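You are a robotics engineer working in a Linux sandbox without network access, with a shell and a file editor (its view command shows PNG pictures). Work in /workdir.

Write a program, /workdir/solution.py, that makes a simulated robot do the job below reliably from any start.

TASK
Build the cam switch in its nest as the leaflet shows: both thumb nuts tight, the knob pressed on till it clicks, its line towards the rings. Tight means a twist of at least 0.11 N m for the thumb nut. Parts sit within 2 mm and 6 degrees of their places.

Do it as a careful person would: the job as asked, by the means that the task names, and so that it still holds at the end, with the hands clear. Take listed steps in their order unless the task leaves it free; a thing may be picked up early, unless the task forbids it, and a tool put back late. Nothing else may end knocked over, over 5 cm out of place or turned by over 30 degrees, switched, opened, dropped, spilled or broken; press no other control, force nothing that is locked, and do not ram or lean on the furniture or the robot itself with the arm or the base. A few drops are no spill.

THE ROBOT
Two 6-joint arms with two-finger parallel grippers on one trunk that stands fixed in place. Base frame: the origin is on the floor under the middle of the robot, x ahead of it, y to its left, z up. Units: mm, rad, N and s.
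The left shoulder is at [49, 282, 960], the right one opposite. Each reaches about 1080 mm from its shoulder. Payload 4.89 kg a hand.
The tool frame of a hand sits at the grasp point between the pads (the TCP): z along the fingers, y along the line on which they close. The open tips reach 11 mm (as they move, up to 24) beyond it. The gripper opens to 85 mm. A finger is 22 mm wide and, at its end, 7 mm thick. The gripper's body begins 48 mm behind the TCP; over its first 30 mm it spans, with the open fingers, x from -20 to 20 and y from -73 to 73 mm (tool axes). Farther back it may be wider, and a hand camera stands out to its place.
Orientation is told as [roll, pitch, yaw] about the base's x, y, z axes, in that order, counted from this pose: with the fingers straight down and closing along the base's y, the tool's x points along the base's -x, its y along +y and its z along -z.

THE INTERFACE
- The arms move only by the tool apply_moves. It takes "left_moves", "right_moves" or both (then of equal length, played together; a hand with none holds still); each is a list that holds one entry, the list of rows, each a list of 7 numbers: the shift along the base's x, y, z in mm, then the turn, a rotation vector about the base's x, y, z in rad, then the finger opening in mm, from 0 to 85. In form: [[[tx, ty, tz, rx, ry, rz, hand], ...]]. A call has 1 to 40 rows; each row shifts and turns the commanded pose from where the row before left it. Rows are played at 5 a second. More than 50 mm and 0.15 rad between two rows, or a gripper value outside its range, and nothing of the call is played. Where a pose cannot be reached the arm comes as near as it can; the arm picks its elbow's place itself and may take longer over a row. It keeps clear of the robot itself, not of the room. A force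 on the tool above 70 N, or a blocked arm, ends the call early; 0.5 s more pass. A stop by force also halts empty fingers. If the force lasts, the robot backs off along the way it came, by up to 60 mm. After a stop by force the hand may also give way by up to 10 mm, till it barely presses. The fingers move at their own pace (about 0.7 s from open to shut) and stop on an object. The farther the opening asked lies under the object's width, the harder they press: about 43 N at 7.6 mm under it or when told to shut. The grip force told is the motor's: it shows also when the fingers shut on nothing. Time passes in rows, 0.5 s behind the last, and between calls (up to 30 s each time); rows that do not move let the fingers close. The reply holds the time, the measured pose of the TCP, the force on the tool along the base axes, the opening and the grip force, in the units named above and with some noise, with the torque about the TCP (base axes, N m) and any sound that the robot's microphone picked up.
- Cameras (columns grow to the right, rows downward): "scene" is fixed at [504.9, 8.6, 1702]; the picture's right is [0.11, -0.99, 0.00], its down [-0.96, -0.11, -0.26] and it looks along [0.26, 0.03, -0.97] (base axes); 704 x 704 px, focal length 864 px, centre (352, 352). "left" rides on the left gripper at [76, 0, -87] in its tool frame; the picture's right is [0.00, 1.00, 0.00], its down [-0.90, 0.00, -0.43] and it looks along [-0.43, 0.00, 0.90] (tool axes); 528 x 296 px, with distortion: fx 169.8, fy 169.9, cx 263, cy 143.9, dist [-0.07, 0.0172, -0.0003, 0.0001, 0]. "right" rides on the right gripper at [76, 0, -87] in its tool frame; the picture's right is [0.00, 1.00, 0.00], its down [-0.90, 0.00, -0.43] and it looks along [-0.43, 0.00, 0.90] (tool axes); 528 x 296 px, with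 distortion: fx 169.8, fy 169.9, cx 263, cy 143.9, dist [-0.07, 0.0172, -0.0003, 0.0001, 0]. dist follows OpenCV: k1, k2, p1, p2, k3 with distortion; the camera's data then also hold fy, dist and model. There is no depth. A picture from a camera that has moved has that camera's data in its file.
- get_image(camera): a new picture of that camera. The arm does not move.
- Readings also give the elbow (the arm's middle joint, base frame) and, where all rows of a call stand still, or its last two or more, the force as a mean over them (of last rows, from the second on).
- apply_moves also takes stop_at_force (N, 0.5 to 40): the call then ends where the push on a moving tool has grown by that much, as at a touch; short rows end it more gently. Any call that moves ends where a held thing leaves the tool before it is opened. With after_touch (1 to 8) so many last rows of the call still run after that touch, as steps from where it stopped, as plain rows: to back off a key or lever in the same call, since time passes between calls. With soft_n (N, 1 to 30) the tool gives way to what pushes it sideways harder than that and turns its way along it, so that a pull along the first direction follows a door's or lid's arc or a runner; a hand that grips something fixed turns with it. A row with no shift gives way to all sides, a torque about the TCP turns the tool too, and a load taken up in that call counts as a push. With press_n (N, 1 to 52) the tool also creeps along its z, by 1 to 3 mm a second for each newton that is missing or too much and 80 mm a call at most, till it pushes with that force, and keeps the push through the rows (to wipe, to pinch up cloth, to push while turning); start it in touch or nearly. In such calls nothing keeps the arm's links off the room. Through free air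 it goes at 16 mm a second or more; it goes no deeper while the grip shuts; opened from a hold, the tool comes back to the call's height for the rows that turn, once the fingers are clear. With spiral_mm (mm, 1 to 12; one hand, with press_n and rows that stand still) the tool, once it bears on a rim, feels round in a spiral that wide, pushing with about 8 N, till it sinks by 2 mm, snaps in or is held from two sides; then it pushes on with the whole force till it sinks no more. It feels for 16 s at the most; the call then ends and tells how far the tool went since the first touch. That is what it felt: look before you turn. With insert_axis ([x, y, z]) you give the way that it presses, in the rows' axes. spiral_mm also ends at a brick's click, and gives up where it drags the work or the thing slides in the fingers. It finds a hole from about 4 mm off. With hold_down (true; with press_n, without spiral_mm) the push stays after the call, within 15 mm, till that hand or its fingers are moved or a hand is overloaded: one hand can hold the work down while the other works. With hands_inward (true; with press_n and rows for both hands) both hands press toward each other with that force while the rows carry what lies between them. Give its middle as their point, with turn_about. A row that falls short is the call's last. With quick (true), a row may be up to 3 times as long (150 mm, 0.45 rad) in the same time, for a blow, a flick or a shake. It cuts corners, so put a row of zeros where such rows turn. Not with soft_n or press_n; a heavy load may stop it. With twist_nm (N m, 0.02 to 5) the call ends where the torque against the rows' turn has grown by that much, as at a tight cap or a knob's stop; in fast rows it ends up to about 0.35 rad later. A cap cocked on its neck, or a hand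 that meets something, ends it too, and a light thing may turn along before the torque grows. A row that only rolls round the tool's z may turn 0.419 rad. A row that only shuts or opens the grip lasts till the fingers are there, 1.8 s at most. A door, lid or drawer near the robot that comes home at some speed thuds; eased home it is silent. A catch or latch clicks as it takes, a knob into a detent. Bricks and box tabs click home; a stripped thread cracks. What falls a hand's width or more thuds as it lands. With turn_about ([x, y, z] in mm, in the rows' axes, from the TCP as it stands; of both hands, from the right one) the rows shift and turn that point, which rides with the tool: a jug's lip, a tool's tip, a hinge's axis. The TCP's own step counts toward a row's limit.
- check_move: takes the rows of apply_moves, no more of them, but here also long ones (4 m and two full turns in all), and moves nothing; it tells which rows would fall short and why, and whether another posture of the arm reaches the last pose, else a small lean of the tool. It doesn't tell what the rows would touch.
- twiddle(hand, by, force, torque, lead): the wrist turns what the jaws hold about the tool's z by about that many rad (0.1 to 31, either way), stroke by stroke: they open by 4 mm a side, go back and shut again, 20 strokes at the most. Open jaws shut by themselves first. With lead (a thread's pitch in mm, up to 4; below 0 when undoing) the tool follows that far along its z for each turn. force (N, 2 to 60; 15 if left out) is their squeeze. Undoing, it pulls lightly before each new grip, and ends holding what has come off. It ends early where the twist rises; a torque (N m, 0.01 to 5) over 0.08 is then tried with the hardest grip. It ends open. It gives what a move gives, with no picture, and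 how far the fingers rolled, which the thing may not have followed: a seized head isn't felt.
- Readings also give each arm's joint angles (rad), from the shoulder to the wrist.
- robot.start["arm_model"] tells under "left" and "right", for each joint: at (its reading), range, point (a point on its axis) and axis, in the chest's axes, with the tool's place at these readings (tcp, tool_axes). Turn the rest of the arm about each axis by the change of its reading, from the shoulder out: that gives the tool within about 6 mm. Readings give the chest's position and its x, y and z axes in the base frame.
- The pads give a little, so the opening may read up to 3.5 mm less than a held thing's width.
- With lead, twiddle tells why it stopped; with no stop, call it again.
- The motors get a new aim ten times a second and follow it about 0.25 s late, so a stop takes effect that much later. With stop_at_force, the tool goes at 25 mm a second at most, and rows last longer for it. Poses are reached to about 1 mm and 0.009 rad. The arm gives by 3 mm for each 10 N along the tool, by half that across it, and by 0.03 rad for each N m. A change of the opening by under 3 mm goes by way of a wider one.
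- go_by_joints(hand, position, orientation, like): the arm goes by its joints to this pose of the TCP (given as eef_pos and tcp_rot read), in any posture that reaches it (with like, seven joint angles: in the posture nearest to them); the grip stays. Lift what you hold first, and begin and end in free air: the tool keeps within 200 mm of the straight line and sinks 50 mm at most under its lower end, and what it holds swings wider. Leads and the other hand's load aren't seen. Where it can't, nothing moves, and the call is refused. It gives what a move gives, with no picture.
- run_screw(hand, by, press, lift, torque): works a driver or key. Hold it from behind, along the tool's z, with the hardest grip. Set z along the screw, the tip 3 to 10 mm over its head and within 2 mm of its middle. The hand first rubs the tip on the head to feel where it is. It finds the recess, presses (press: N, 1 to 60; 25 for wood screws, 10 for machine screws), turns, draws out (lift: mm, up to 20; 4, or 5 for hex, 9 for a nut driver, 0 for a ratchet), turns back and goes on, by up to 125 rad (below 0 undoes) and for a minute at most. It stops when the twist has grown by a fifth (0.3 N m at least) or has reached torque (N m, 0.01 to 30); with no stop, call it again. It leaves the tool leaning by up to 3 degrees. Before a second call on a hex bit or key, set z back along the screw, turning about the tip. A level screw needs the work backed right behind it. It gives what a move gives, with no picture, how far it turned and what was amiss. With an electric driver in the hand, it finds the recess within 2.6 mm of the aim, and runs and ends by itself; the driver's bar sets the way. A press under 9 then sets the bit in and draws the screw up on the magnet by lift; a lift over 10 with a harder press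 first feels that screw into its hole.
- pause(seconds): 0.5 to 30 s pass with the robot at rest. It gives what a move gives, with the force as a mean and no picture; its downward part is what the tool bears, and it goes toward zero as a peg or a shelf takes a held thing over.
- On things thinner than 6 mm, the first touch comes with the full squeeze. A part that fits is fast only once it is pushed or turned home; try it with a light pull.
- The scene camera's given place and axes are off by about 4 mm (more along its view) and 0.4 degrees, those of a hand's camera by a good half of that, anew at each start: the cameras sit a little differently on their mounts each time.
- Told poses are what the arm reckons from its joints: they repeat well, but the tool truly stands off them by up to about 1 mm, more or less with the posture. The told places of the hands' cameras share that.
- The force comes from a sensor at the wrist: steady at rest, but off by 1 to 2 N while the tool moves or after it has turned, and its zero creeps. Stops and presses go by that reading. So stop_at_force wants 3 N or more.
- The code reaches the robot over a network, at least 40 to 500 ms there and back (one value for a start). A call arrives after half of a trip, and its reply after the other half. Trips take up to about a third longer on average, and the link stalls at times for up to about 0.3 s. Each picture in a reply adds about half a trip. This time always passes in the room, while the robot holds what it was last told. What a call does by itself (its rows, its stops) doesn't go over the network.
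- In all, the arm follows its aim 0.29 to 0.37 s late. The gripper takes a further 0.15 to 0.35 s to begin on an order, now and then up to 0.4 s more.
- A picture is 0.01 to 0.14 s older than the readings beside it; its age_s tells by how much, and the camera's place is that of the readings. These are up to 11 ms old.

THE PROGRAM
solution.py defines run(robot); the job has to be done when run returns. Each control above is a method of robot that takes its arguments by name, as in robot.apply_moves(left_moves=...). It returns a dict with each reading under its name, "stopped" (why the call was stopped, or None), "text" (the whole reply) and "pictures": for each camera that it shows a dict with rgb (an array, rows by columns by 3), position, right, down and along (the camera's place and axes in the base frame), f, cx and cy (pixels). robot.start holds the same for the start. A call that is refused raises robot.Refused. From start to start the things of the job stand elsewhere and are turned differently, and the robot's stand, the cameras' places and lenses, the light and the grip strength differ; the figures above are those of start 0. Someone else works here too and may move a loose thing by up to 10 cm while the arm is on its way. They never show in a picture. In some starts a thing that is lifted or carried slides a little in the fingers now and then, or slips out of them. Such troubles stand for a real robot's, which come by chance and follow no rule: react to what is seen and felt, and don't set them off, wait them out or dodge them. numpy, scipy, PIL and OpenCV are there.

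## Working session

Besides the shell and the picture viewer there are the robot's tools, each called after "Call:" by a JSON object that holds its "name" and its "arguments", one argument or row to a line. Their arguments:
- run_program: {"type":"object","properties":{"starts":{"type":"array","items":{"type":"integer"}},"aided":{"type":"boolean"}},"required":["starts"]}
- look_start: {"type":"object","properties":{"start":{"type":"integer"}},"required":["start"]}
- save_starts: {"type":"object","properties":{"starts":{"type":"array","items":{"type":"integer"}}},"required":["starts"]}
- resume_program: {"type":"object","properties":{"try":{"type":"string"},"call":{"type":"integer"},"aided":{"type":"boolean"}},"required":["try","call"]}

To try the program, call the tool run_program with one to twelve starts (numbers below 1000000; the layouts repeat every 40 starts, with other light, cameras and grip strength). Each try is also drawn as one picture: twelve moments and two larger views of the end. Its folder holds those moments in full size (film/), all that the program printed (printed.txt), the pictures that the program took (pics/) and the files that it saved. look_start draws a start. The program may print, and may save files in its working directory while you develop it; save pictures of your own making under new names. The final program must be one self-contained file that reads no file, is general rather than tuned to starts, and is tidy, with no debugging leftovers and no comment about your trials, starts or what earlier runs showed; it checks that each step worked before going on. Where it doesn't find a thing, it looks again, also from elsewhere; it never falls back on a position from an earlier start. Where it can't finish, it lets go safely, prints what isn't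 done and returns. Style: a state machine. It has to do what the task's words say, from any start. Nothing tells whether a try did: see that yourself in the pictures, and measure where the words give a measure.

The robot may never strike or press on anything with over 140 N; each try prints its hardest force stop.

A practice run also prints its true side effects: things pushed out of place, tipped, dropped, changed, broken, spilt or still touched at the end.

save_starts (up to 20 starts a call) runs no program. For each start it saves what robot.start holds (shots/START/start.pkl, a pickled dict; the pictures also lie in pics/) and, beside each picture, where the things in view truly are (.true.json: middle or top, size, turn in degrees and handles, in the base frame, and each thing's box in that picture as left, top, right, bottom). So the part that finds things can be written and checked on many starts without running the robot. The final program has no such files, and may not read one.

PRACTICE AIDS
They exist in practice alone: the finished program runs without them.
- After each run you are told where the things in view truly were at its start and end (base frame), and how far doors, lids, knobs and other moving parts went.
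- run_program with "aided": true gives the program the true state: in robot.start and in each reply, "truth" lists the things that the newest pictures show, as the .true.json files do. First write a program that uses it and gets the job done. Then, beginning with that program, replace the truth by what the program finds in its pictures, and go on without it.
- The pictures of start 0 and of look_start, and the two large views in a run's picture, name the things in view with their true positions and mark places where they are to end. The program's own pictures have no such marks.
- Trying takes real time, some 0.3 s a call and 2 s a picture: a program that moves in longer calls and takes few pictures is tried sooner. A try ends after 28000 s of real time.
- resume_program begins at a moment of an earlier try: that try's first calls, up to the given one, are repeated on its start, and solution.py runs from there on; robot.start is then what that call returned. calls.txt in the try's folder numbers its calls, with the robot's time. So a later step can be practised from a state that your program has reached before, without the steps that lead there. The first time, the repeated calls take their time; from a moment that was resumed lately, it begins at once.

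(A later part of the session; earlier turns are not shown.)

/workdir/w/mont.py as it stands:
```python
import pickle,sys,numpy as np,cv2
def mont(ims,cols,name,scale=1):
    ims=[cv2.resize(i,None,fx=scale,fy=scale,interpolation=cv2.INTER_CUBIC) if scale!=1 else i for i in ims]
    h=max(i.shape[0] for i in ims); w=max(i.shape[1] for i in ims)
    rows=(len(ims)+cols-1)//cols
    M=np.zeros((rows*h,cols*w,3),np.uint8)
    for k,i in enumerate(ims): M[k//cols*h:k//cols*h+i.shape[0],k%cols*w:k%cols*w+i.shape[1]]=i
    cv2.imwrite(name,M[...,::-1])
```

```bash
cd /workdir && cat src/e_job.py; cat w/dev.py; cat w/lib.py
```

```text
# ----------------------------------------------------------------- the job

@dataclass
class Grasp:
    arm: Arm
    place: np.ndarray
    width: float
    opening: float
    exact: bool              # upright and in the middle, as fitting needs it
    cost: float


class State(Enum):
    SURVEY = auto()
    CALIBRATE = auto()
    CHOOSE = auto()
    MEASURE = auto()
    GRASP = auto()
    FERRY = auto()
    INSPECT = auto()
    INSERT = auto()
    TIGHTEN = auto()
    PRESS = auto()
    VERIFY = auto()
    FINISH = auto()
    END = auto()


class Job:
    def __init__(self, robot):
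        self.robot = robot
        self.arms = [Arm(robot, side) for side in ("left", "right")]
        self.builder = self.nest = self.leaflet = self.outline = None
        self.bench = BENCH_Z
        self.loose = []
        self.done = 0
        self.part = self.grasp = self.held = None

    def run(self):
        state = State.SURVEY
        while state is not State.END:
            state = getattr(self, "do_" + state.name.lower())()

    # ---- what is known

    @property
    def step(self):
        return STEPS[self.done]

    def seat(self, step):
        return self.nest.pose @ frame(*step.seat)

    def obstacles(self, but=None):
        built = [Thing(step.kind, self.seat(step)) for step in STEPS[:self.done]]
        return [thing for thing in [self.nest, self.leaflet, *built, *self.loose] if thing and thing is not but]

    def clearance(self, place, opening, but=None):
        hand = frame(*place)
        fingers = finger_points(opening)
        points = apply(hand, np.r_[fingers, HAND_BALLS[:, :3]])
        radii = np.r_[np.zeros(len(fingers)), HAND_BALLS[:, 3]]
        return min((thing.distance(points) - radii).min() - (5.0 if thing.kind is LEAFLET else 0.0)
                   for thing in self.obstacles(but))

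    @property
    def travel_z(self):
        below = 26.0 if self.held is None else max(26.0, -apply(self.held, self.part.kind.points)[:, 2].min())
        return self.bench + ON_SHAFT + 12.0 + below + (15.0 if self.done == len(STEPS) else 0.0)

    # ---- moving about

    def park(self, arm):
        if length((arm.stance - arm.rest)[:3]) > 5:
            self.go(arm, arm.rest)

    def go(self, arm, place, **options):
        """Takes a hand over the things on the bench to a stance above them."""
        start = at_height(arm.stance, max(arm.stance[2], self.travel_z))
        route = [start, place]
        for back in (40, 80, 120):
            way = np.vstack([np.linspace(a, b, 12)[1:-1] for a, b in zip(route, route[1:])])
            if self.nest is None or all(arm.stretch(p) < 0.999 and self.clearance(p, arm.opening) > 0 for p in way):
                break
            route = [start, start - stance(back, 0, 0), place - stance(back, 0, 0), place]
        return arm.move(*route, rest=1, **options)

    def travel(self, arm, place, **options):
        for other in self.arms:
            if other is not arm:
                self.park(other)
        return self.go(arm, place, **options)

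    def viewpoint(self, arm, xy, yaw=None):
        """The cost of the best stance from which the arm's camera sees xy from above, and that stance."""
        heading = arm.heading(xy)
        options = []
        for turn, pitch, back in product(np.arange(-2.4, 2.5, 0.4), (0, -0.15, -0.3, -0.45), (10, 40, 80, 120)):
            camera = apply(frame(0, 0, 0, heading + turn, pitch), arm.camera[:3, 3])
            over = apply(frame(*xy, 0, heading + turn), [-back, 0, 0]) - camera
            place = stance(*over[:2], self.travel_z, heading + turn, pitch)
            options.append((back / 30 - 3 * pitch + 0.4 * abs(place[3] - (heading if yaw is None else yaw)), place))
        for cost, place in sorted(options, key=lambda option: option[0]):
            if arm.stretch(place) < 0.99 and self.clearance(place, 85) > 4:
                return cost, place
        return np.inf, None

    def plan_grasp(self, thing, arms):
        kind, best = thing.kind, None
        shifts = (0, -12, 12) if kind.radius > 30 else (0, -5, 5)
        for arm, (turn, width), flip, lean, shift in product(arms, kind.grips, (0, PI), np.arange(0, 0.55, 0.075), shifts):
            middle = arm.unwound(stance(*thing.xy, 0, yaw_of(thing.pose) + turn + flip))
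            off_heading = middle[3] - arm.heading(middle)
            exact = arm is self.builder and lean == 0 and shift == 0
            cost = 10 * (not exact) + 12 * lean + 2 * (shift != 0) + 0.4 * abs(off_heading) + 2 * (arm is not self.builder)
            if best and cost > best.cost:
                continue
            pitch = -lean * np.sign(np.cos(off_heading))
            tips = apply(frame(*middle), [shift, 0, self.bench + kind.grip_z + 9 * np.sin(lean)])
            place = stance(*apply(frame(*tips, middle[3], pitch), [0, 0, tip_reach(width)]), middle[3], pitch)
            above = at_height(place, self.travel_z + 15)
            if max(arm.stretch(place), arm.stretch(above)) > 0.992:
                continue
            for gap in (8.0, 5.0, 3.0, 2.0):
                room = min(self.clearance(p, width + 2 * gap, thing) for p in (place, place + stance(0, 0, 30)))
                total = cost + 8 / max(min(room, gap), 0.01)
                if room > 0.3 and (best is None or total < best.cost):
                    best = Grasp(arm, place, width, width + 2 * gap, exact, total)
        return best

    # ---- seeing

    def chart(self, view, middle, half, lowest_row=np.inf):
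        chart = Chart(view, middle, half, self.bench, lowest_row)
        chart.keep_within(self.outline)
        for thing in self.obstacles():
            if thing not in self.loose:
                chart.cover(thing.kind.solids, thing.pose)
        return chart

    @staticmethod
    def refine(view, thing, reaches=(4, 2.5, 1.5)):
        def pose(x):
            return thing.pose @ frame(x[0], x[1], 0, x[2])

        x, support = fit_edges([view], thing.kind.edges, lambda x: [inverse(view.pose) @ pose(x)], (5, 5, 0.2), reaches)
        return Thing(thing.kind, pose(x), support)

    # ---- states

    def do_survey(self):
        for arm in self.arms:
            self.park(arm)
        view = View(self.robot.get_image(camera="scene")["pictures"]["scene"])
        chart = Chart(view, (750, 50), 520, self.bench)
        self.outline = chart.bench_outline()
        chart.keep_within(self.outline)
        leaflet = Thing(LEAFLET, chart.find_leaflet())
        chart.cover([LEAFLET_FACE * [1, 1.03, 1]], leaflet.pose)
        nest = self.refine(view, chart.find(NEST)[0]) if self.nest is None else None
        if nest:
            self.scene_nest = nest
        else:
            for step in STEPS[:self.done]:
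                chart.cover(step.kind.solids, self.scene_nest.pose @ frame(*step.seat))
            chart.cover(NEST.solids, self.scene_nest.pose)
        wanted = [step.kind for step in STEPS[self.done:]]
        self.loose = [thing for kind in (BLUE, YELLOW, RED, DIAL, PLATE, KNOB, CAM, NUT)
                      for thing in chart.find(kind, wanted.count(kind))]
        self.leaflet = leaflet
        if self.builder is None:
            self.nest = nest
            return State.CALIBRATE
        self.correct_survey()
        return State.CHOOSE

    def correct_survey(self):
        correction = self.nest.pose @ inverse(self.scene_nest.pose)
        for thing in [self.leaflet, *self.loose]:
            thing.pose = correction @ thing.pose
            thing.pose[2, 3] = self.bench
        self.outline = np.float32(apply(correction, np.c_[self.outline, np.zeros(len(self.outline))])[:, :2])

    def do_calibrate(self):
        arm = self.builder = min(self.arms, key=lambda arm: max(
            length(self.seat(step)[:2, 3] - arm.base[:2]) for step in STEPS))
        heading = arm.heading(self.nest.xy)
        views, hands, sightings = [], [], []
        for turn, back in ((-2.6, 15), (-2.6, 90), (-1.5, 25), (0, 100), (0, 25), (1.5, 25), (2.6, 90), (2.6, 15)):
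            options = [stance(*apply(frame(*self.nest.xy, 0, heading + turn), [76 - back - more, 0, self.travel_z]),
                              heading + turn, pitch) for more in (0, 25, 50) for pitch in (0, -0.2)]
            place = next((p for p in options if arm.stretch(p) < 0.995 and self.clearance(p, 85) > 4), None)
            if place is not None:
                self.travel(arm, place, opening=85)
                views.append(arm.look())
                hands.append(arm.pose)
                sightings += Chart(views[-1], self.nest.xy, 110, self.bench).find(NEST)
        self.nest = self.refine(views[-1], sightings[-1])
        self.travel(arm, stance(*self.nest.xy, self.travel_z, heading), opening=10)
        floor = self.bench + NEST_FLOOR + tip_reach(10)
        arm.rise(floor + 12)
        arm.feel(floor - 12)
        self.bench += arm.pose[2, 3] - floor + 0.3
        arm.rise(self.travel_z)
        start = frame(*self.nest.xy, self.bench, yaw_of(self.nest.pose))
        x, support = fit_edges(
            views, NEST.edges,
            lambda x: [inverse(hand @ arm.camera @ frame(*x[:6])) @ start @ frame(x[6], x[7], 0, x[8]) for hand in hands],
            (3, 3, 3, 0.005, 0.005, 0.005, 10, 10, 0.1), (7, 4, 2.5, 1.5))
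        arm.camera = arm.camera @ frame(*x[:6])
        self.nest = Thing(NEST, start @ frame(x[6], x[7], 0, x[8]))
        print("calibrated", arm.side, len(views), x * [1, 1, 1, 1e3, 1e3, 1e3, 1, 1, 1], support, numbers_of(self.nest.pose))  # DEV
        self.correct_survey()
        return State.CHOOSE

    def do_choose(self):
        if self.done == len(STEPS):
            return State.FINISH
        plans = [(self.plan_grasp(thing, self.arms), thing) for thing in self.loose if thing.kind is self.step.kind]
        self.grasp, self.part = min((plan for plan in plans if plan[0]), key=lambda plan: plan[0].cost)
        return State.MEASURE

    def do_measure(self):
        arm = self.grasp.arm
        self.travel(arm, self.viewpoint(arm, self.part.xy, self.grasp.place[3])[1], opening=85)
        view = arm.look()
        found = self.chart(view, self.part.xy, 150, 165).find(self.part.kind, 3, 0.6)
        seen = min(found, key=lambda thing: length(thing.xy - self.part.xy), default=None)
        if seen is None or length(seen.xy - self.part.xy) > 15:
            return State.SURVEY
        fine = self.refine(view, seen)
        dev_seen("measure", fine, seen.score, fine.xy - self.part.xy)  # DEV
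        self.part.pose = fine.pose
        self.grasp = self.plan_grasp(self.part, [arm])
        return State.GRASP

    def do_grasp(self):
        grasp, part = self.grasp, self.part
        arm = grasp.arm
        self.travel(arm, at_height(grasp.place, self.travel_z), opening=max(grasp.opening, 50))
        arm.rise(grasp.place[2] + 35, rest=1)
        again = self.refine(arm.look(), part)
        dev_seen("again", again, again.xy - part.xy, grasp.place[3:5], grasp.opening - grasp.width, grasp.exact)  # DEV
        if again.score < 0.5 or length(again.xy - part.xy) > 4:
            return State.SURVEY
        arm.grip(grasp.opening)
        arm.feel(grasp.place[2], 8, 5)
        before = arm.pose
        arm.grip(0)
        print("   gripped", arm.read("grip_width"), arm.read("ft_force"), arm.pose[:3, 3] - before[:3, 3], arm.pose[:3, 3] - grasp.place[:3])  # DEV
        if not arm.holds(grasp.width):
            arm.grip(grasp.opening)
            return State.SURVEY
        held = numbers_of(inverse(arm.pose) @ part.pose)
        planned = numbers_of(inverse(frame(*grasp.place)) @ part.pose)
        self.held = frame(held[0], 0, held[2], *planned[3:])
        self.loose.remove(part)
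        arm.rise(self.travel_z, pace=25)
        return State.INSPECT if grasp.exact else State.FERRY

    def do_ferry(self):
        arm, part = self.grasp.arm, self.part
        spots = np.array(list(product(np.arange(480, 900, 10.0), np.arange(-300, 400, 10.0), [self.bench + 2])))
        room = np.min([thing.distance(spots) - (50 if thing.kind is LEAFLET else 0) for thing in self.obstacles()], 0)
        rim = np.array([cv2.pointPolygonTest(self.outline, spot[:2], True) for spot in spots])
        room = np.minimum(room, rim) - part.kind.radius
        cost = length(spots[:, :2] - arm.stance[:2]) + 15 * np.maximum(35 - room, 0)
        for spot in spots[np.argsort(cost)]:
            turn = arm.heading(spot) - arm.heading(arm.stance)
            place = stance(*spot[:2], self.travel_z, arm.stance[3] + turn, self.grasp.place[4])
            upright = stance(*spot[:2], self.travel_z + 15, self.builder.heading(spot))
            if arm.stretch(place) < 0.99 and self.builder.stretch(upright) < 0.96:
                break
        self.travel(arm, place)
        z = place[2] + self.bench - apply(frame(*place) @ self.held, part.kind.points)[:, 2].min()
        arm.feel(z + 4, 10, 5)
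        arm.feel(z - 3)
        part.pose = arm.pose @ self.held
        part.pose = frame(*part.xy, self.bench, yaw_of(part.pose))
        arm.grip(self.grasp.width + 14)
        self.held = None
        self.loose.append(part)
        arm.rise(self.travel_z)
        return State.CHOOSE

    def fitting_place(self, z):
        """The builder's stance that holds the part over its seat, its foot z over the bench."""
        arm, kind = self.builder, self.step.kind
        seat = self.nest.pose @ frame(*self.step.seat[:2], z)
        places = [arm.unwound(numbers_of(seat @ frame(yaw=turn) @ inverse(self.held)))
                  for turn in np.arange(0, 2 * PI - 0.01, kind.period)]
        rods = yaw_of(self.nest.pose) + np.arctan2(*RODS[0][::-1])
        return min(places, key=lambda p: abs(p[3] - arm.heading(p)) + 4 * abs(wrap(p[3] - rods, PI)))

    def do_inspect(self):
        arm = self.builder
        self.travel(arm, at_height(self.fitting_place(0), self.travel_z))
        if not arm.holds(self.grasp.width):
            self.held = None
            return State.SURVEY
        view = arm.look()
        for spread in ((3, 0.3, 0.01, 0.02, 0.0001), (3, 0.3, 3, 0.02, 0.1)):
            x, support = fit_edges([view], self.part.kind.edges, lambda x: [
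                inverse(arm.camera) @ frame(*(self.held[:3, 3] + x[:3]), *x[3:]) @ frame(0, 0, 0, *numbers_of(self.held)[3:])], spread)
            print("   in hand", x * [1, 1, 1, 57.3, 57.3], round(support, 2))  # DEV
        dev_held(arm, self.part.kind, self.held)  # DEV
        return State.INSERT

    def do_insert(self):
        arm, step = self.builder, self.step
        arm.move(self.fitting_place(step.entry + 6), pace=15, rest=1)
        lift = arm.stance[2] - step.entry - 6
        tips = -self.held[2, 3] - tip_reach(self.grasp.width)
        goal = step.seat[2] + 10.5 - tips + 1.5 if step.kind is CAM else step.seat[2] - 2
        if step.kind is NUT:
            arm.feel(lift + goal, 4)
        elif not arm.feel(lift + step.entry - 3, 14):
            dev_arm("entered", arm, lift)  # DEV
            arm.feel(lift + goal, 10, 2.5)
        dev_arm("down", arm, lift)  # DEV
        if step.kind is NUT:
            return State.TIGHTEN
        if step.kind is KNOB:
            return State.PRESS
        arm.grip(self.grasp.width + 10)
        self.held = None
        arm.rise(self.travel_z, pace=25)
        return State.VERIFY

    def do_tighten(self):
        arm = self.builder
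        for _ in range(6):
            arm.reading = self.robot.twiddle(hand=arm.side, by=25, lead=0.8, torque=0.16)
            print(arm.reading["text"].split("chest axes")[1])  # DEV
            dev_arm("twiddled", arm, self.bench - self.held[2, 3])  # DEV
            if arm.pose[2, 3] - self.bench + self.held[2, 3] < 69:
                break
        arm.take_stock()
        self.held = None
        arm.rise(self.travel_z, pace=25)
        return State.VERIFY

    def do_press(self):
        arm = self.builder
        arm.move(rest=8, press_n=35)
        dev_arm("pressed", arm, self.bench - self.held[2, 3])  # DEV
        arm.grip(self.grasp.width + 10)
        self.held = None
        arm.rise(self.travel_z + 20, pace=25)
        return State.VERIFY

    def do_verify(self):
        dev_seen("seated", Thing(self.step.kind, self.seat(self.step)))  # DEV
        self.done += 1
        arm = self.builder
        self.travel(arm, stance(*apply(frame(*self.nest.xy, 0, arm.stance[3]), [-10, 0, self.travel_z]), arm.stance[3]), opening=85)
        arm.look()
        return State.CHOOSE

    def do_finish(self):
        for arm in self.arms:
            self.park(arm)
        return State.END


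def run(robot):
    Job(robot).run()

# ---- dev wrapper
import pickle as _pk, traceback as _tb
class _Rec:
    def __init__(s,robot): s._r=robot; s.start=robot.start; s.Refused=robot.Refused; s.log=[('start',{},robot.start)]; s.truth=robot.start.get('truth'); s.t=0
    def __getattr__(s,name):
        f=getattr(s._r,name)
        def g(**kw):
            r=f(**kw); s.log.append((name,kw,r))
            if r.get('truth'): s.truth=r['truth']
            s.t=r.get('time',s.t)
            extra={k:v for k,v in r.items() if not k.startswith(('left','right','chest','stopped in row')) and k not in('text','time','truth','pictures','taken','stopped')}
            if r.get('stopped') and 'as much as was asked' not in r['stopped']: extra['stopped']=r['stopped'][:160]
            if extra: print(f'  [{len(s.log)-1} {name} t={s.t}]',extra)
            return r
        return g
_run=run
import builtins as _bi
_out=[]
def print(*a): _out.append(' '.join(str(x) for x in a))
def run(robot):
    global REC
    np.set_printoptions(suppress=True,precision=2,linewidth=200)
    REC=_Rec(robot)
    try: _run(REC)
    except Exception: print('CRASH',_tb.format_exc())
    _pk.dump(REC.log,open('log.pkl','wb')); open('dev.txt','w').write('\n'.join(_out)+'\n'); _bi.print(_out[-1][-500:])
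_names={'shaft plate':'shaft plate','blue contact deck':'blue deck','red contact deck':'red deck','yellow contact deck':'yellow deck','dial plate':'dial plate','switch cam':'cam','thumb nut':'thumb nut','bar knob':'knob'}
def _true(kind,pose):
    c=apply(pose,[0,0,36 if kind is PLATE else 8 if kind is NUT else kind.height/2])
    T=[t for t in (REC.truth or []) if _names.get(t['name'])==kind.name]
    if not T: return None,c
    return min(T,key=lambda t:length(np.array(t['centre'])-c)),c
def dev_seen(tag,thing,*a):
    t,c=_true(thing.kind,thing.pose)
    print('  ',tag,thing.kind.name,thing.xy,f'{thing.score:.2f}',*[np.round(np.array(x,float),2) for x in a],'| true-est',None if t is None else (np.round(t['centre']-c,1).tolist(),round(float(np.degrees(wrap(np.radians(t['yaw'])-yaw_of(thing.pose),thing.kind.period))),1),t['tilt']))
def dev_held(arm,kind,held):
    t,c=_true(kind,arm.pose@held)
    if t: print('   held',numbers_of(held)[:3],'true-est in hand',arm.pose[:3,:3].T@(t['centre']-c),'tilt',t['tilt'],'w',arm.read('grip_width'))
def dev_arm(tag,arm,lift):
    print('  ',tag,f'foot {arm.pose[2,3]-lift:.1f}',arm.pose[:2,3],arm.read('tcp_rot').tolist(),'F',arm.read('ft_force'),'T',arm.read('torque'),'w',arm.read('grip_width'),'stop' if arm.reading['stopped'] else '')
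def _trace(name,f):
    def g(self):
        print(f'{name[3:].upper()} step {self.done} call {len(REC.log)-1} t={REC.t}')
        return f(self)
    return g
if 'Job' in globals():
    for _n in [n for n in dir(Job) if n.startswith('do_')]: setattr(Job,_n,_trace(_n,getattr(Job,_n)))
import sys,pickle,json,time,glob; sys.path.insert(0,'w')
from mont import mont
exec(''.join(open(f).read() for f in sorted(glob.glob('src/*.py'))))
names={'shaft plate':PLATE,'blue contact deck':BLUE,'red contact deck':RED,'yellow contact deck':YELLOW,'dial plate':DIAL,'switch cam':CAM,'thumb nut':NUT,'bar knob':KNOB}
np.set_printoptions(suppress=True,precision=2,linewidth=200)
def hit(v,uv,z):
    r=least_squares(lambda p:v.project(np.r_[p,z])-uv,v.pose[:2,3]+v.pose[:2,2]*30); return r.x
def overlay(v,sets,scale=4,box=None):
    uvs=[v.project(s) for s in sets]
    if box is None:
        a=np.vstack(uvs); c=(a.min(0)+a.max(0))/2; h=(a.max(0)-a.min(0)).max()/2+10; box=(c[0]-h,c[1]-h,2*h); scale=380/(2*h)
    M=np.array([[scale,0,-box[0]*scale],[0,scale,-box[1]*scale]])
    im=cv2.warpAffine(np.uint8(v.rgb),M,(int(box[2]*scale),)*2,flags=cv2.INTER_CUBIC)
    for k,uv in enumerate(uvs):
        for p in (uv-box[:2])*scale: cv2.circle(im,tuple(np.int32(p*8)),10,[(255,0,255),(0,255,255),(255,255,0)][k%3],-1,cv2.LINE_AA,3)
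    return im
```

```bash
cd /workdir && ls runs runs/009_start0 && cat runs/009_start0/dev.txt | cut -c1-260
```

```text
runs:
002_start0
003_start0
004_start0
005_start0
006_start0
007_start0
007_start19
007_start9
008_start0
009_start0

runs/009_start0:
calls.txt
dev.txt
film
film.png
log.pkl
pics
printed.txt
solution.py
SURVEY step 0 call 0 t=0
CALIBRATE step 0 call 3 t=5.7
calibrated left 8 [-0.47  0.86  1.94  3.52 -2.6  -1.    1.97  0.89 -0.  ] 1.0 [814.78  39.84 729.9    1.57  -0.     0.  ]
CHOOSE step 0 call 23 t=47.6
MEASURE step 0 call 23 t=47.6
   measure shaft plate [707.35 181.92] 0.92 0.89 [-1.99 -0.23] | true-est ([0.6, 0.1, 0.1], 0.0, 0)
GRASP step 0 call 25 t=51.2
   again shaft plate [707.31 181.88] 0.84 [-0.04 -0.04] [ 0.21 -0.  ] 16.0 1.0 | true-est ([0.7, 0.1, 0.1], -0.5, 0)
   gripped 56.1 [ 0.  -0.2 -0.2] [0.  0.3 0.1] [ 0.35 -0.42  0.18]
INSPECT step 0 call 32 t=62.6
   in hand [ 0.86  0.46 -0.    0.37  0.  ] 0.49
   in hand [ 1.47  0.05 -2.    0.22  1.61] 0.65
   held [ -0.28   0.   -25.6 ] true-est in hand [ 0.45  0.47 -0.1 ] tilt 0 w 56.1
INSERT step 0 call 34 t=64.9
   entered foot 8.9 [815.2  40. ] [-0.001, -0.003, -0.002] F [-0.3  0.2 -0.8] T [-0.02 -0.05  0.01] w 56.1 
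   down foot 8.2 [815.3  39.8] [-0.001, -0.002, -0.002] F [-0.6  0.1  3.5] T [0.06 0.12 0.  ] w 56.1 
VERIFY step 0 call 39 t=75.2
   seated shaft plate [814.78  39.84] 1.00 | true-est ([0.2, 0.2, 0.1], 0.0, 0)
CHOOSE step 1 call 41 t=77.1
MEASURE step 1 call 41 t=77.1
   measure blue deck [828.54 336.31] 0.90 0.81 [-1.17  0.65] | true-est ([0.5, -0.3, -0.4], 0.2, 0)
GRASP step 1 call 43 t=80.4
   again blue deck [828.19 336.12] 0.95 [-0.35 -0.18] [-0.49 -0.  ] 16.0 1.0 | true-est ([0.8, -0.1, -0.4], 0.2, 0)
   gripped 56.1 [ 0.  -0.3  0.2] [ 0.  -0.1  0. ] [-0.14 -0.01  0.18]
INSPECT step 1 call 50 t=92.7
   in hand [-0.18 -0.01 -0.   -0.36  0.  ] 0.73
   in hand [ 0.85  0.03 -1.19 -0.15 -0.61] 0.8
   held [  0.17   0.   -22.1 ] true-est in hand [ 0.36  0.37 -0.  ] tilt 0 w 56.1
INSERT step 1 call 52 t=95.6
   entered foot 73.9 [815.2  39.5] [0.002, 0.002, -0.007] F [ 0.1  0.2 -0.6] T [-0.03  0.02  0.  ] w 56.1 
   down foot 19.9 [815.1  39.7] [-0.001, 0.0, -0.001] F [-0.3  0.1  2.4] T [-0.04  0.05 -0.03] w 56.1 
VERIFY step 1 call 57 t=108.9
   seated blue deck [814.78  39.84] 1.00 | true-est ([1.2, 0.2, -0.4], 0.0, 0)
CHOOSE step 2 call 59 t=111.1
MEASURE step 2 call 59 t=111.1
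   measure cam [ 628.72 -108.28] 0.98 0.87 [-1.84 -0.11] | true-est ([0.3, 0.3, 0.1], -0.5, 0)
GRASP step 2 call 61 t=114.5
   again cam [ 628.87 -108.19] 1.00 [0.15 0.1 ] [-0.97 -0.  ] 16.0 1.0 | true-est ([0.1, 0.2, 0.1], -0.8, 0)
   gripped 21.9 [-0.2 -0.3  0.2] [-0.1  0.  -0.1] [ 0.28 -0.42  0.66]
INSPECT step 2 call 68 t=125.7
   in hand [-0.03 -0.02 -0.   -0.21  0.  ] 0.93
   in hand [-0.4  -0.01  0.19 -0.09  2.04] 0.95
   held [ -0.56   0.   -26.9 ] true-est in hand [ 0.16  0.94 -0.1 ] tilt 0 w 21.9
INSERT step 2 call 70 t=128.2
   entered foot 77.3 [815.   39.1] [0.0, 0.004, -0.784] F [-0.2 -0.2 -0.1] T [ 0.03 -0.03 -0.01] w 21.9 
   down foot 31.7 [815.3  39.2] [0.0, 0.004, -0.784] F [ 0.3 -0.1 -0.2] T [0.02 0.05 0.01] w 21.9 
VERIFY step 2 call 75 t=140.9
   seated cam [814.78  39.84] 1.00 | true-est ([0.2, 0.2, -0.4], 0.0, 0)
CHOOSE step 3 call 77 t=143.1
MEASURE step 3 call 77 t=143.1
   measure yellow deck [765.08 -81.61] 0.86 0.7 [-1.36  0.01] | true-est ([-0.1, 0.6, -0.4], 0.5, 0)
GRASP step 3 call 79 t=146.2
   again yellow deck [764.96 -81.29] 0.90 [-0.12  0.31] [-1.21 -0.  ] 16.0 1.0 | true-est ([0.0, 0.3, -0.4], 0.4, 0)
   gripped 56.1 [-0.3 -0.1  2.4] [0.  0.  0.4] [ 0.72 -0.09  0.38]
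INSPECT step 3 call 86 t=158.7
   in hand [-0.33  0.   -0.   -0.07  0.  ] 0.8
   in hand [ 0.25 -0.01 -0.7   0.03 -0.53] 0.85
   held [ -0.34   0.   -22.3 ] true-est in hand [ 0.2  -0.33  0.1 ] tilt 0 w 56.1
INSERT step 3 call 88 t=162.0
   entered foot 74.0 [815.3  39.3] [0.002, 0.004, 0.003] F [ 0.3  0.  -0.5] T [-0.02  0.03  0.  ] w 56.1 
   down foot 33.0 [815.8  39.2] [-0.002, 0.0, 0.002] F [-1.4  0.4  4.9] T [-0.03 -0.04 -0.01] w 56.1 
VERIFY step 3 call 93 t=174.5
   seated yellow deck [814.78  39.84] 1.00 | true-est ([1.2, -0.8, -0.4], 0.0, 0)
CHOOSE step 4 call 95 t=176.4
MEASURE step 4 call 95 t=176.4
   measure cam [ 894.13 -181.85] 0.96 0.88 [-0.74  1.23] | true-est ([0.9, -2.2, 0.1], -0.3, 0)
GRASP step 4 call 98 t=185.5
   again cam [ 892.17 -182.92] 1.00 [-1.96 -1.07] [ 0.09 -0.  ] 16.0 0.0 | true-est ([2.8, -1.1, 0.1], -0.2, 0)
   gripped 21.9 [-0.4 -0.6  0.1] [0.1 0.  0.2] [-0.23  0.25  0.36]
FERRY step 4 call 105 t=197.5
CHOOSE step 4 call 110 t=209.8
MEASURE step 4 call 110 t=209.8
   measure cam [ 771.23 -100.17] 0.98 0.85 [ 0.5  -0.24] | true-est ([-0.2, 0.2, 0.1], 1.9, 0)
GRASP step 4 call 113 t=218.5
   again cam [ 771.06 -100.02] 1.00 [-0.18  0.15] [ 0.19 -0.  ] 16.0 1.0 | true-est ([-0.1, 0.0, 0.1], -0.2, 0)
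   gripped 22.5 [0.2 0.2 0.4] [ 0.  -0.1  0.2] [-0.63 -0.53 -0.64]
INSPECT step 4 call 120 t=231.1
   in hand [-0.25 -0.01  0.    0.26  0.  ] 0.97
   in hand [-0.67 -0.03  0.36  0.31  0.84] 0.95
   held [  0.77   0.   -25.6 ] true-est in hand [-0.17 -0.28 -0.3 ] tilt 0 w 22.5
INSERT step 4 call 122 t=234.0
   entered foot 76.2 [814.3  40.5] [0.0, 0.002, -0.782] F [ 0.2 -0.1  0. ] T [0.01 0.04 0.01] w 22.5 
   down foot 45.6 [814.2  40.5] [0.0, 0.002, -0.782] F [-0.5 -0.3  0. ] T [ 0.03 -0.07  0.  ] w 22.5 
VERIFY step 4 call 127 t=245.3
   seated cam [814.78  39.84] 1.00 | true-est ([0.2, 0.2, -0.4], 0.0, 0)
CHOOSE step 5 call 129 t=247.6
MEASURE step 5 call 129 t=247.6
   measure red deck [870.69 165.3 ] 0.95 0.76 [-0.73  0.47] | true-est ([0.3, -0.3, -0.4], 0.3, 0)
GRASP step 5 call 131 t=250.2
   again red deck [870.25 165.4 ] 0.97 [-0.44  0.1 ] [-0.77 -0.  ] 16.0 1.0 | true-est ([0.7, -0.4, -0.4], 0.3, 0)
   gripped 56.1 [-0.4 -0.1  0.3] [0.1 0.2 0.3] [-0.19  0.   -0.22]
INSPECT step 5 call 138 t=261.9
   in hand [-0.13  0.09 -0.    0.15  0.  ] 0.84
   in hand [ 0.57  0.03 -1.01 -0.06 -0.02] 0.86
   held [  0.07   0.   -21.7 ] true-est in hand [0.27 0.4  0.5 ] tilt 0 w 56.1
INSERT step 5 call 140 t=264.4
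   entered foot 73.6 [814.6  39.6] [0.002, -0.002, 0.002] F [-0.3  0.2 -0.1] T [-0.02 -0.03 -0.01] w 56.1 
   down foot 45.7 [814.9  39.9] [0.0, -0.004, 0.002] F [-0.8 -0.1  3.3] T [0.03 0.03 0.  ] w 56.1 
VERIFY step 5 call 145 t=275.8
   seated red deck [814.78  39.84] 1.00 | true-est ([0.2, 0.2, -0.4], 0.0, 0)
CHOOSE step 6 call 147 t=277.3
MEASURE step 6 call 147 t=277.3
   measure cam [ 811.44 -153.62] 1.00 0.86 [-3.3   0.79] | true-est ([2.6, -1.4, 0.1], 0.5, 0)
GRASP step 6 call 150 t=287.2
   again cam [ 810.84 -154.82] 1.00 [-0.61 -1.19] [ 0.41 -0.  ] 16.0 0.0 | true-est ([3.2, -0.2, 0.1], -0.1, 0)
   gripped 21.9 [ 0.3  0.5 -0.4] [0.  0.  0.3] [-0.44 -0.18  0.56]
FERRY step 6 call 157 t=298.4
CHOOSE step 6 call 162 t=310.1
MEASURE step 6 call 162 t=310.1
   measure cam [ 761.38 -109.38] 1.00 0.85 [1.26 0.6 ] | true-est ([0.6, 0.4, 0.1], -0.2, 0)
GRASP step 6 call 165 t=319.0
   again cam [ 761.23 -109.15] 1.00 [-0.15  0.23] [-1.08 -0.  ] 16.0 1.0 | true-est ([0.8, 0.1, 0.1], -0.5, 0)
   gripped 21.9 [0.  0.3 0.1] [0.1 0.  0. ] [-0.28 -0.42  0.16]
INSPECT step 6 call 172 t=332.2
   in hand [-0.14 -0.02 -0.    0.01  0.  ] 0.97
   in hand [-0.99 -0.01  0.85 -0.28  1.69] 0.97
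   held [ -0.19   0.   -26.4 ] true-est in hand [ 0.18  0.59 -0.2 ] tilt 0 w 21.9
INSERT step 6 call 174 t=334.3
   entered foot 76.9 [814.6  39.8] [0.002, 0.003, -0.784] F [0.2 0.1 0.3] T [-0.01  0.01  0.  ] w 21.9 
   down foot 58.6 [815.   39.5] [0.002, 0.003, -0.784] F [0.4 0.7 0.1] T [-0.09  0.04  0.01] w 21.9 
VERIFY step 6 call 179 t=344.9
   seated cam [814.78  39.84] 1.00 | true-est ([0.2, 0.2, -0.4], 0.0, 0)
CHOOSE step 7 call 181 t=347.0
MEASURE step 7 call 181 t=347.0
   measure dial plate [ 715.36 -221.91] 0.89 0.89 [-0.66 -1.09] | true-est ([0.6, 0.9, -0.4], -0.1, 0)
GRASP step 7 call 183 t=351.6
   again dial plate [ 715.23 -221.6 ] 1.00 [-0.13  0.31] [ 0.14 -0.08] 16.0 0.0 | true-est ([0.8, 0.6, -0.4], -0.0, 0)
   gripped 56.1 [0.1 0.  0.2] [ 0.1 -0.1  0.3] [ 1.02 -0.38  0.26]
FERRY step 7 call 190 t=364.7
CHOOSE step 7 call 195 t=376.6
MEASURE step 7 call 195 t=376.6
   measure dial plate [ 701.08 -180.83] 0.88 0.88 [ 0.13 -0.23] | true-est ([0.9, -0.2, -0.4], 0.5, 0)
GRASP step 7 call 197 t=378.7
   again dial plate [ 701.21 -180.61] 0.99 [0.13 0.23] [ 0.17 -0.  ] 16.0 1.0 | true-est ([0.8, -0.4, -0.4], 0.3, 0)
   gripped 56.1 [-0.4  0.1  0.2] [-0.2  0.8  0.3] [0.42 0.23 0.38]
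INSPECT step 7 call 204 t=390.8
   in hand [ 0.08 -0.    0.   -0.15 -0.  ] 0.77
   in hand [ 0.18 -0.   -0.15 -0.04 -0.94] 0.77
   held [ -0.41   0.   -21.8 ] true-est in hand [0.24 0.2  0.5 ] tilt 0 w 56.1
INSERT step 7 call 206 t=393.5
   entered foot 74.1 [815.9  39.6] [0.0, 0.002, -0.005] F [-0.2 -0.1 -0.3] T [0.   0.   0.01] w 56.1 
   down foot 58.9 [815.6  39.9] [0.002, 0.002, -0.005] F [-0.8  0.2  3.9] T [0.07 0.07 0.  ] w 56.1 
VERIFY step 7 call 211 t=403.6
   seated dial plate [814.78  39.84] 1.00 | true-est ([1.2, 0.2, -0.4], 0.0, 0)
CHOOSE step 8 call 213 t=405.1
MEASURE step 8 call 213 t=405.1
   measure thumb nut [795.11 120.15] 1.00 0.92 [-0.5   0.64] | true-est ([-0.1, -0.2, 0.1], -0.9, 0)
GRASP step 8 call 215 t=409.9
   again thumb nut [794.21 120.26] 0.87 [-0.9   0.11] [-1.21 -0.  ] 16.0 1.0 | true-est ([0.8, -0.3, 0.1], -1.9, 0)
   gripped 14.7 [ 0.  -0.4  0.4] [0. 0. 0.] [ 0.29 -0.45  0.13]
INSPECT step 8 call 222 t=422.5
   in hand [-0.17  0.04 -0.   -0.   -0.  ] 0.52
   in hand [ 3.83  0.01 -4.41  0.05 -3.17] 0.81
   held [ -0.58   0.   -29.6 ] true-est in hand [0.97 0.14 0.7 ] tilt 1 w 14.7
INSERT step 8 call 224 t=424.7
   down foot 72.7 [799.2  59.4] [-0.003, -0.002, -0.787] F [-0.1  0.7  0.4] T [-0.13  0.04  0.01] w 14.7 stop
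TIGHTEN step 8 call 226 t=429.9
  [227 twiddle t=494.2] {'fingers rolled': 17.802, 'strokes': 7}
: [[1.0, 0.0, 0.0], [0.0, 1.0, 0.0], [0.0, 0.0, 1.0]]
fingers rolled: 17.802
strokes: 7
   twiddled foot 70.9 [798.2  59.4] [-0.012, -0.004, -2.884] F [-0.9 -0.6 -1.5] T [ 0.13 -0.18 -0.03] w 22.8 
  [228 twiddle t=556.8] {'fingers rolled': 15.708, 'strokes': 6}
: [[1.0, 0.0, 0.0], [0.0, 1.0, 0.0], [0.0, 0.0, 1.0]]
fingers rolled: 15.708
strokes: 6
   twiddled foot 72.4 [800.   59.8] [0.002, -0.003, -2.881] F [-0.2 -0.5 -1.5] T [ 0.13 -0.1  -0.03] w 22.8 
  [229 twiddle t=593.2] {'fingers rolled': 4.485, 'strokes': 4, 'stopped': 'the twist at the wrist rose to the torque asked for'}
: [[1.0, 0.0, 0.0], [0.0, 1.0, 0.0], [0.0, 0.0, 1.0]]
fingers rolled: 4.485
strokes: 4
stopped: the twist at the wrist rose to the torque asked for
   twiddled foot 71.1 [799.   59.3] [-0.003, 0.0, -0.81] F [ 0.   0.7 -0.6] T [-0.09  0.01 -0.01] w 23.1 stop
  [230 twiddle t=606.6] {'fingers rolled': 0.0, 'strokes': 2, 'stopped': 'the twist at the wrist rose to the torque asked for'}
: [[1.0, 0.0, 0.0], [0.0, 1.0, 0.0], [0.0, 0.0, 1.0]]
fingers rolled: 0.0
strokes: 2
stopped: the twist at the wrist rose to the torque asked for
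   twiddled foot 70.9 [798.9  59.2] [-0.003, 0.002, -0.916] F [-0.3  0.2 -0.6] T [-0.02 -0.04  0.  ] w 22.5 stop
  [231 twiddle t=619.0] {'fingers rolled': 0.017, 'strokes': 2, 'stopped': 'the twist at the wrist rose to the torque asked for'}
: [[1.0, 0.0, 0.0], [0.0, 1.0, 0.0], [0.0, 0.0, 1.0]]
fingers rolled: 0.017
strokes: 2
stopped: the twist at the wrist rose to the torque asked for
   twiddled foot 70.7 [798.8  59.1] [-0.004, 0.002, -1.031] F [-0.3  0.6 -0.5] T [-0.06 -0.05  0.  ] w 22.5 stop
  [232 twiddle t=631.8] {'fingers rolled': 0.0, 'strokes': 2, 'stopped': 'the twist at the wrist rose to the torque asked for'}
: [[1.0, 0.0, 0.0], [0.0, 1.0, 0.0], [0.0, 0.0, 1.0]]
fingers rolled: 0.0
strokes: 2
stopped: the twist at the wrist rose to the torque asked for
   twiddled foot 70.9 [799.2  59.2] [-0.005, 0.003, -1.152] F [ 0.2  0.3 -0.7] T [-0.03  0.02 -0.02] w 22.5 stop
VERIFY step 8 call 233 t=633.6
   seated thumb nut [798.79  59.85] 1.00 | true-est ([0.2, 0.1, 0.1], -5.0, 0)
CHOOSE step 9 call 235 t=636.1
MEASURE step 9 call 235 t=636.1
   measure thumb nut [ 978.93 -136.65] 0.90 0.93 [-1.75  1.07] | true-est ([2.1, -1.3, 0.1], 5.7, 0)
GRASP step 9 call 238 t=647.6
   again thumb nut [ 977.76 -136.39] 0.87 [-1.17  0.26] [ 0.06 -0.22] 16.0 0.0 | true-est ([3.2, -1.6, 0.1], 6.3, 0)
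   gripped 14.7 [0.  0.4 0.4] [0.  0.  0.1] [-0.08  0.57  0.24]
FERRY step 9 call 245 t=660.5
CHOOSE step 9 call 250 t=673.0
MEASURE step 9 call 250 t=673.0
   measure thumb nut [797.86 -68.24] 1.00 0.91 [ 1.87 -0.05] | true-est ([0.1, 0.2, 0.1], -2.0, 0)
GRASP step 9 call 253 t=681.9
   again thumb nut [797.66 -67.4 ] 0.90 [-0.2   0.84] [-0.49 -0.  ] 16.0 1.0 | true-est ([0.3, -0.6, 0.1], 5.0, 0)
   gripped 14.7 [-0.2 -0.5 -0.2] [0. 0. 0.] [ 0.34 -0.16  0.53]
INSPECT step 9 call 260 t=695.5
   in hand [-0.36 -0.23 -0.    0.   -0.  ] 0.68
   in hand [ 3.28 -0.01 -6.47 -0.04 10.8 ] 0.79
   held [ -0.43   0.   -30.  ] true-est in hand [0.58 0.18 0.3 ] tilt 0 w 14.7
INSERT step 9 call 262 t=697.5
   down foot 72.5 [831.3  19.1] [0.0, 0.0, -0.791] F [-0.6 -0.1  0.8] T [ 0.05 -0.08  0.01] w 14.7 stop
TIGHTEN step 9 call 264 t=702.9
  [265 twiddle t=767.6] {'fingers rolled': 17.802, 'strokes': 7}
: [[1.0, 0.0, 0.0], [0.0, 1.0, 0.0], [0.0, 0.0, 1.0]]
fingers rolled: 17.802
strokes: 7
   twiddled foot 70.9 [831.3  19.9] [-0.005, -0.009, -2.887] F [-0.3 -1.2 -1.4] T [ 0.22 -0.1  -0.03] w 22.5 
  [266 twiddle t=830.0] {'fingers rolled': 15.708, 'strokes': 6}
: [[1.0, 0.0, 0.0], [0.0, 1.0, 0.0], [0.0, 0.0, 1.0]]
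fingers rolled: 15.708
strokes: 6
   twiddled foot 69.5 [831.1  19.6] [0.002, -0.002, -2.89] F [-0.6 -1.1 -0.6] T [ 0.21 -0.17 -0.02] w 22.5 
  [267 twiddle t=866.9] {'fingers rolled': 4.503, 'strokes': 4, 'stopped': 'the twist at the wrist rose to the torque asked for'}
: [[1.0, 0.0, 0.0], [0.0, 1.0, 0.0], [0.0, 0.0, 1.0]]
fingers rolled: 4.503
strokes: 4
stopped: the twist at the wrist rose to the torque asked for
   twiddled foot 69.3 [831.   20.1] [-0.007, 0.0, -0.477] F [-0.1  0.3  0.6] T [-0.07  0.01  0.  ] w 22.5 stop
  [268 twiddle t=879.9] {'fingers rolled': 0.0, 'strokes': 2, 'stopped': 'the twist at the wrist rose to the torque asked for'}
: [[1.0, 0.0, 0.0], [0.0, 1.0, 0.0], [0.0, 0.0, 1.0]]
fingers rolled: 0.0
strokes: 2
stopped: the twist at the wrist rose to the torque asked for
   twiddled foot 69.4 [831.2  20. ] [-0.005, -0.002, -0.579] F [-0.2 -0.4  0.2] T [ 0.04 -0.01  0.  ] w 22.5 stop
  [269 twiddle t=892.5] {'fingers rolled': 0.017, 'strokes': 2, 'stopped': 'the twist at the wrist rose to the torque asked for'}
: [[1.0, 0.0, 0.0], [0.0, 1.0, 0.0], [0.0, 0.0, 1.0]]
fingers rolled: 0.017
strokes: 2
stopped: the twist at the wrist rose to the torque asked for
   twiddled foot 69.7 [831.4  19.9] [-0.003, -0.002, -0.679] F [-0.3 -0.5 -0.1] T [ 0.08 -0.02  0.  ] w 22.5 stop
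  [270 twiddle t=905.5] {'fingers rolled': 0.017, 'strokes': 2, 'stopped': 'the twist at the wrist rose to the torque asked for'}
: [[1.0, 0.0, 0.0], [0.0, 1.0, 0.0], [0.0, 0.0, 1.0]]
fingers rolled: 0.017
strokes: 2
stopped: the twist at the wrist rose to the torque asked for
   twiddled foot 69.9 [831.4  19.7] [-0.002, -0.003, -0.771] F [ 0.1 -0.5  0.2] T [0.08 0.02 0.  ] w 22.8 stop
VERIFY step 9 call 271 t=907.3
   seated thumb nut [830.76  19.83] 1.00 | true-est ([0.2, 0.2, 0.1], 6.0, 0)
CHOOSE step 10 call 273 t=909.6
MEASURE step 10 call 273 t=909.6
   measure knob [648.19  34.81] 1.00 0.88 [-0.76 -0.09] | true-est ([0.8, 0.2, -0.4], -0.4, 0)
GRASP step 10 call 275 t=913.4
   again knob [647.64  34.73] 0.98 [-0.55 -0.08] [ 0.55 -0.  ] 16.0 1.0 | true-est ([1.4, 0.3, -0.4], 0.1, 0)
   gripped 12.0 [-0.3 -0.1  0. ] [-0.1  0.   0. ] [ 0.01  0.09 -0.2 ]
INSPECT step 10 call 282 t=924.9
   in hand [-0.25 -0.02  0.    0.05 -0.  ] 0.73
   in hand [-0.39 -0.05  1.87  0.04 -1.78] 0.76
   held [  0.03   0.   -41.3 ] true-est in hand [-0.23  0.3   0.4 ] tilt 0 w 12.0
INSERT step 10 call 284 t=927.2
   entered foot 77.1 [814.9  39.9] [0.0, 0.0, 0.002] F [-0.1  0.2 -0.3] T [-0.04  0.02  0.01] w 12.0 
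  [287 apply_moves t=933.7] {'heard': 'snap'}
   down foot 68.7 [814.7  39.8] [-0.002, 0.0, 0.0] F [-1.4  1.   4.6] T [-0.09  0.05 -0.01] w 12.0 
PRESS step 10 call 287 t=933.7
   pressed foot 68.6 [814.9  39.6] [-0.002, -0.002, 0.0] F [-7.2  3.6 34.6] T [-0.01  0.38 -0.05] w 12.0 
VERIFY step 10 call 290 t=940.5
   seated knob [814.78  39.84] 1.00 | true-est ([0.2, 0.2, 0.1], 0.0, 0)
CHOOSE step 11 call 292 t=942.7
FINISH step 11 call 292 t=942.7
```

View /workdir/start0/pics/000_scene.png

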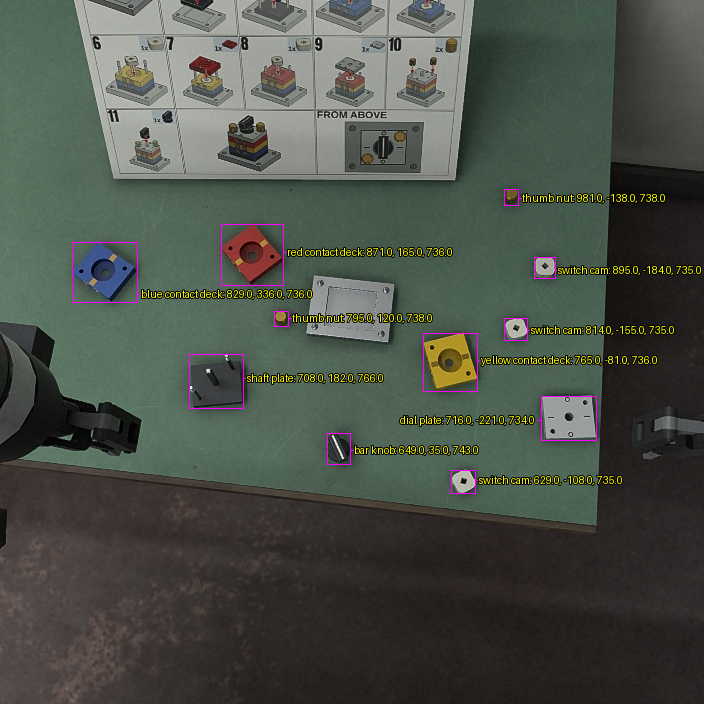

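```bash
cd /workdir && ls -la --time-style=full-iso runs/009_start0 runs/009_start0/pics | head -40; ls -la --time-style=full-iso runs/007_*/ | head -40; head -20 runs/009_start0/calls.txt; cat runs/009_start0/printed.txt; nproc
```

```text
runs/009_start0:
total 33476
drwxr-xr-x  4 agent agent     4096 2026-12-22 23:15:02.120374232 +0000 .
drwxr-xr-x 12 agent agent     4096 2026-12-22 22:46:28.712301964 +0000 ..
-rw-r--r--  1 agent agent     6698 1970-01-01 00:00:00.000000000 +0000 calls.txt
-rw-r--r--  1 agent agent    16216 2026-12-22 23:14:20.340636073 +0000 dev.txt
drwxr-xr-x  2 agent agent     4096 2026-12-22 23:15:02.060374230 +0000 film
-rw-r--r--  1 agent agent  1066934 1970-01-01 00:00:00.000000000 +0000 film.png
-rw-r--r--  1 agent agent 33118615 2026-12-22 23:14:20.336372470 +0000 log.pkl
drwxr-xr-x  2 agent agent     4096 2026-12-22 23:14:16.341068212 +0000 pics
-rw-r--r--  1 agent agent       32 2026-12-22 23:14:20.340636073 +0000 printed.txt
-rw-r--r--  1 agent agent    44522 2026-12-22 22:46:28.720532018 +0000 solution.py

runs/009_start0/pics:
total 12972
drwxr-xr-x 2 agent agent   4096 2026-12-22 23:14:16.341068212 +0000 .
drwxr-xr-x 4 agent agent   4096 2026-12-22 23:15:02.120374232 +0000 ..
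-rw-r--r-- 1 agent agent    272 1970-01-01 00:00:00.000000000 +0000 000_left.json
-rw-r--r-- 1 agent agent 190328 1970-01-01 00:00:00.000000000 +0000 000_left.png
-rw-r--r-- 1 agent agent    272 1970-01-01 00:00:00.000000000 +0000 000_right.json
-rw-r--r-- 1 agent agent 193265 1970-01-01 00:00:00.000000000 +0000 000_right.png
-rw-r--r-- 1 agent agent    192 1970-01-01 00:00:00.000000000 +0000 000_scene.json
-rw-r--r-- 1 agent agent 676517 1970-01-01 00:00:00.000000000 +0000 000_scene.png
-rw-r--r-- 1 agent agent    192 1970-01-01 00:00:00.000000000 +0000 004_scene.json
-rw-r--r-- 1 agent agent 671105 1970-01-01 00:00:00.000000000 +0000 004_scene.png
-rw-r--r-- 1 agent agent    274 1970-01-01 00:00:00.000000000 +0000 007_left.json
-rw-r--r-- 1 agent agent 183194 1970-01-01 00:00:00.000000000 +0000 007_left.png
-rw-r--r-- 1 agent agent    273 1970-01-01 00:00:00.000000000 +0000 009_left.json
-rw-r--r-- 1 agent agent 185772 1970-01-01 00:00:00.000000000 +0000 009_left.png
-rw-r--r-- 1 agent agent    276 1970-01-01 00:00:00.000000000 +0000 012_left.json
-rw-r--r-- 1 agent agent 189284 1970-01-01 00:00:00.000000000 +0000 012_left.png
-rw-r--r-- 1 agent agent    272 1970-01-01 00:00:00.000000000 +0000 014_left.json
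-rw-r--r-- 1 agent agent 194779 1970-01-01 00:00:00.000000000 +0000 014_left.png
-rw-r--r-- 1 agent agent    271 1970-01-01 00:00:00.000000000 +0000 017_left.json
-rw-r--r-- 1 agent agent 199321 1970-01-01 00:00:00.000000000 +0000 017_left.png
-rw-r--r-- 1 agent agent    272 1970-01-01 00:00:00.000000000 +0000 019_left.json
-rw-r--r-- 1 agent agent 196439 1970-01-01 00:00:00.000000000 +0000 019_left.png
-rw-r--r-- 1 agent agent    275 1970-01-01 00:00:00.000000000 +0000 022_left.json
-rw-r--r-- 1 agent agent 197521 1970-01-01 00:00:00.000000000 +0000 022_left.png
-rw-r--r-- 1 agent agent    275 1970-01-01 00:00:00.000000000 +0000 024_left.json
runs/007_start0/:
total 11420
drwxr-xr-x  4 agent agent     4096 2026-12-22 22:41:44.312289968 +0000 .
drwxr-xr-x 12 agent agent     4096 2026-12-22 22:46:28.712301964 +0000 ..
-rw-r--r--  1 agent agent      728 1970-01-01 00:00:00.000000000 +0000 calls.txt
drwxr-xr-x  2 agent agent     4096 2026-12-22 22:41:44.292289967 +0000 film
-rw-r--r--  1 agent agent  1039619 1970-01-01 00:00:00.000000000 +0000 film.png
-rw-r--r--  1 agent agent 10599187 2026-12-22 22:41:35.738237901 +0000 log.pkl
drwxr-xr-x  2 agent agent     4096 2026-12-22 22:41:28.340289295 +0000 pics
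-rw-r--r--  1 agent agent      921 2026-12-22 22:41:34.608289559 +0000 printed.txt
-rw-r--r--  1 agent agent    26414 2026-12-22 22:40:40.292846793 +0000 solution.py

runs/007_start19/:
total 9052
drwxr-xr-x  4 agent agent    4096 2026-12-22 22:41:29.204289331 +0000 .
drwxr-xr-x 12 agent agent    4096 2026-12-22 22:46:28.712301964 +0000 ..
-rw-r--r--  1 agent agent     517 1970-01-01 00:00:00.000000000 +0000 calls.txt
drwxr-xr-x  2 agent agent    4096 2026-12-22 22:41:29.192289330 +0000 film
-rw-r--r--  1 agent agent  985647 1970-01-01 00:00:00.000000000 +0000 film.png
-rw-r--r--  1 agent agent 8225188 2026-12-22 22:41:22.388289044 +0000 log.pkl
drwxr-xr-x  2 agent agent    4096 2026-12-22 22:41:15.231969253 +0000 pics
-rw-r--r--  1 agent agent     833 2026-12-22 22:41:21.536289008 +0000 printed.txt
-rw-r--r--  1 agent agent   26414 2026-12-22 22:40:42.147631730 +0000 solution.py

runs/007_start9/:
total 11452
drwxr-xr-x  4 agent agent     4096 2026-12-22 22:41:44.964289996 +0000 .
drwxr-xr-x 12 agent agent     4096 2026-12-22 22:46:28.712301964 +0000 ..
-rw-r--r--  1 agent agent      728 1970-01-01 00:00:00.000000000 +0000 calls.txt
drwxr-xr-x  2 agent agent     4096 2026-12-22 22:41:44.948289995 +0000 film
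-rw-r--r--  1 agent agent  1071724 1970-01-01 00:00:00.000000000 +0000 film.png
-rw-r--r--  1 agent agent 10599464 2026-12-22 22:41:36.836289653 +0000 log.pkl
drwxr-xr-x  2 agent agent     4096 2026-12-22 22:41:28.080589903 +0000 pics
-rw-r--r--  1 agent agent      924 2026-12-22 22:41:35.636289602 +0000 printed.txt
-rw-r--r--  1 agent agent    26414 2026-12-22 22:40:40.316517520 +0000 solution.py
1 2.8 s apply_moves
2 5.7 s apply_moves
3 6.0 s get_image
4 13.0 s apply_moves
5 13.2 s get_image
6 15.1 s apply_moves
7 15.4 s get_image
8 18.7 s apply_moves
9 19.0 s get_image
10 22.9 s apply_moves
11 23.1 s get_image
12 25.0 s apply_moves
13 25.3 s get_image
14 29.2 s apply_moves
15 29.4 s get_image
16 32.7 s apply_moves
17 33.0 s get_image
18 34.8 s apply_moves
19 35.1 s get_image
20 40.6 s apply_moves
FINISH step 11 call 292 t=942.7
2
```

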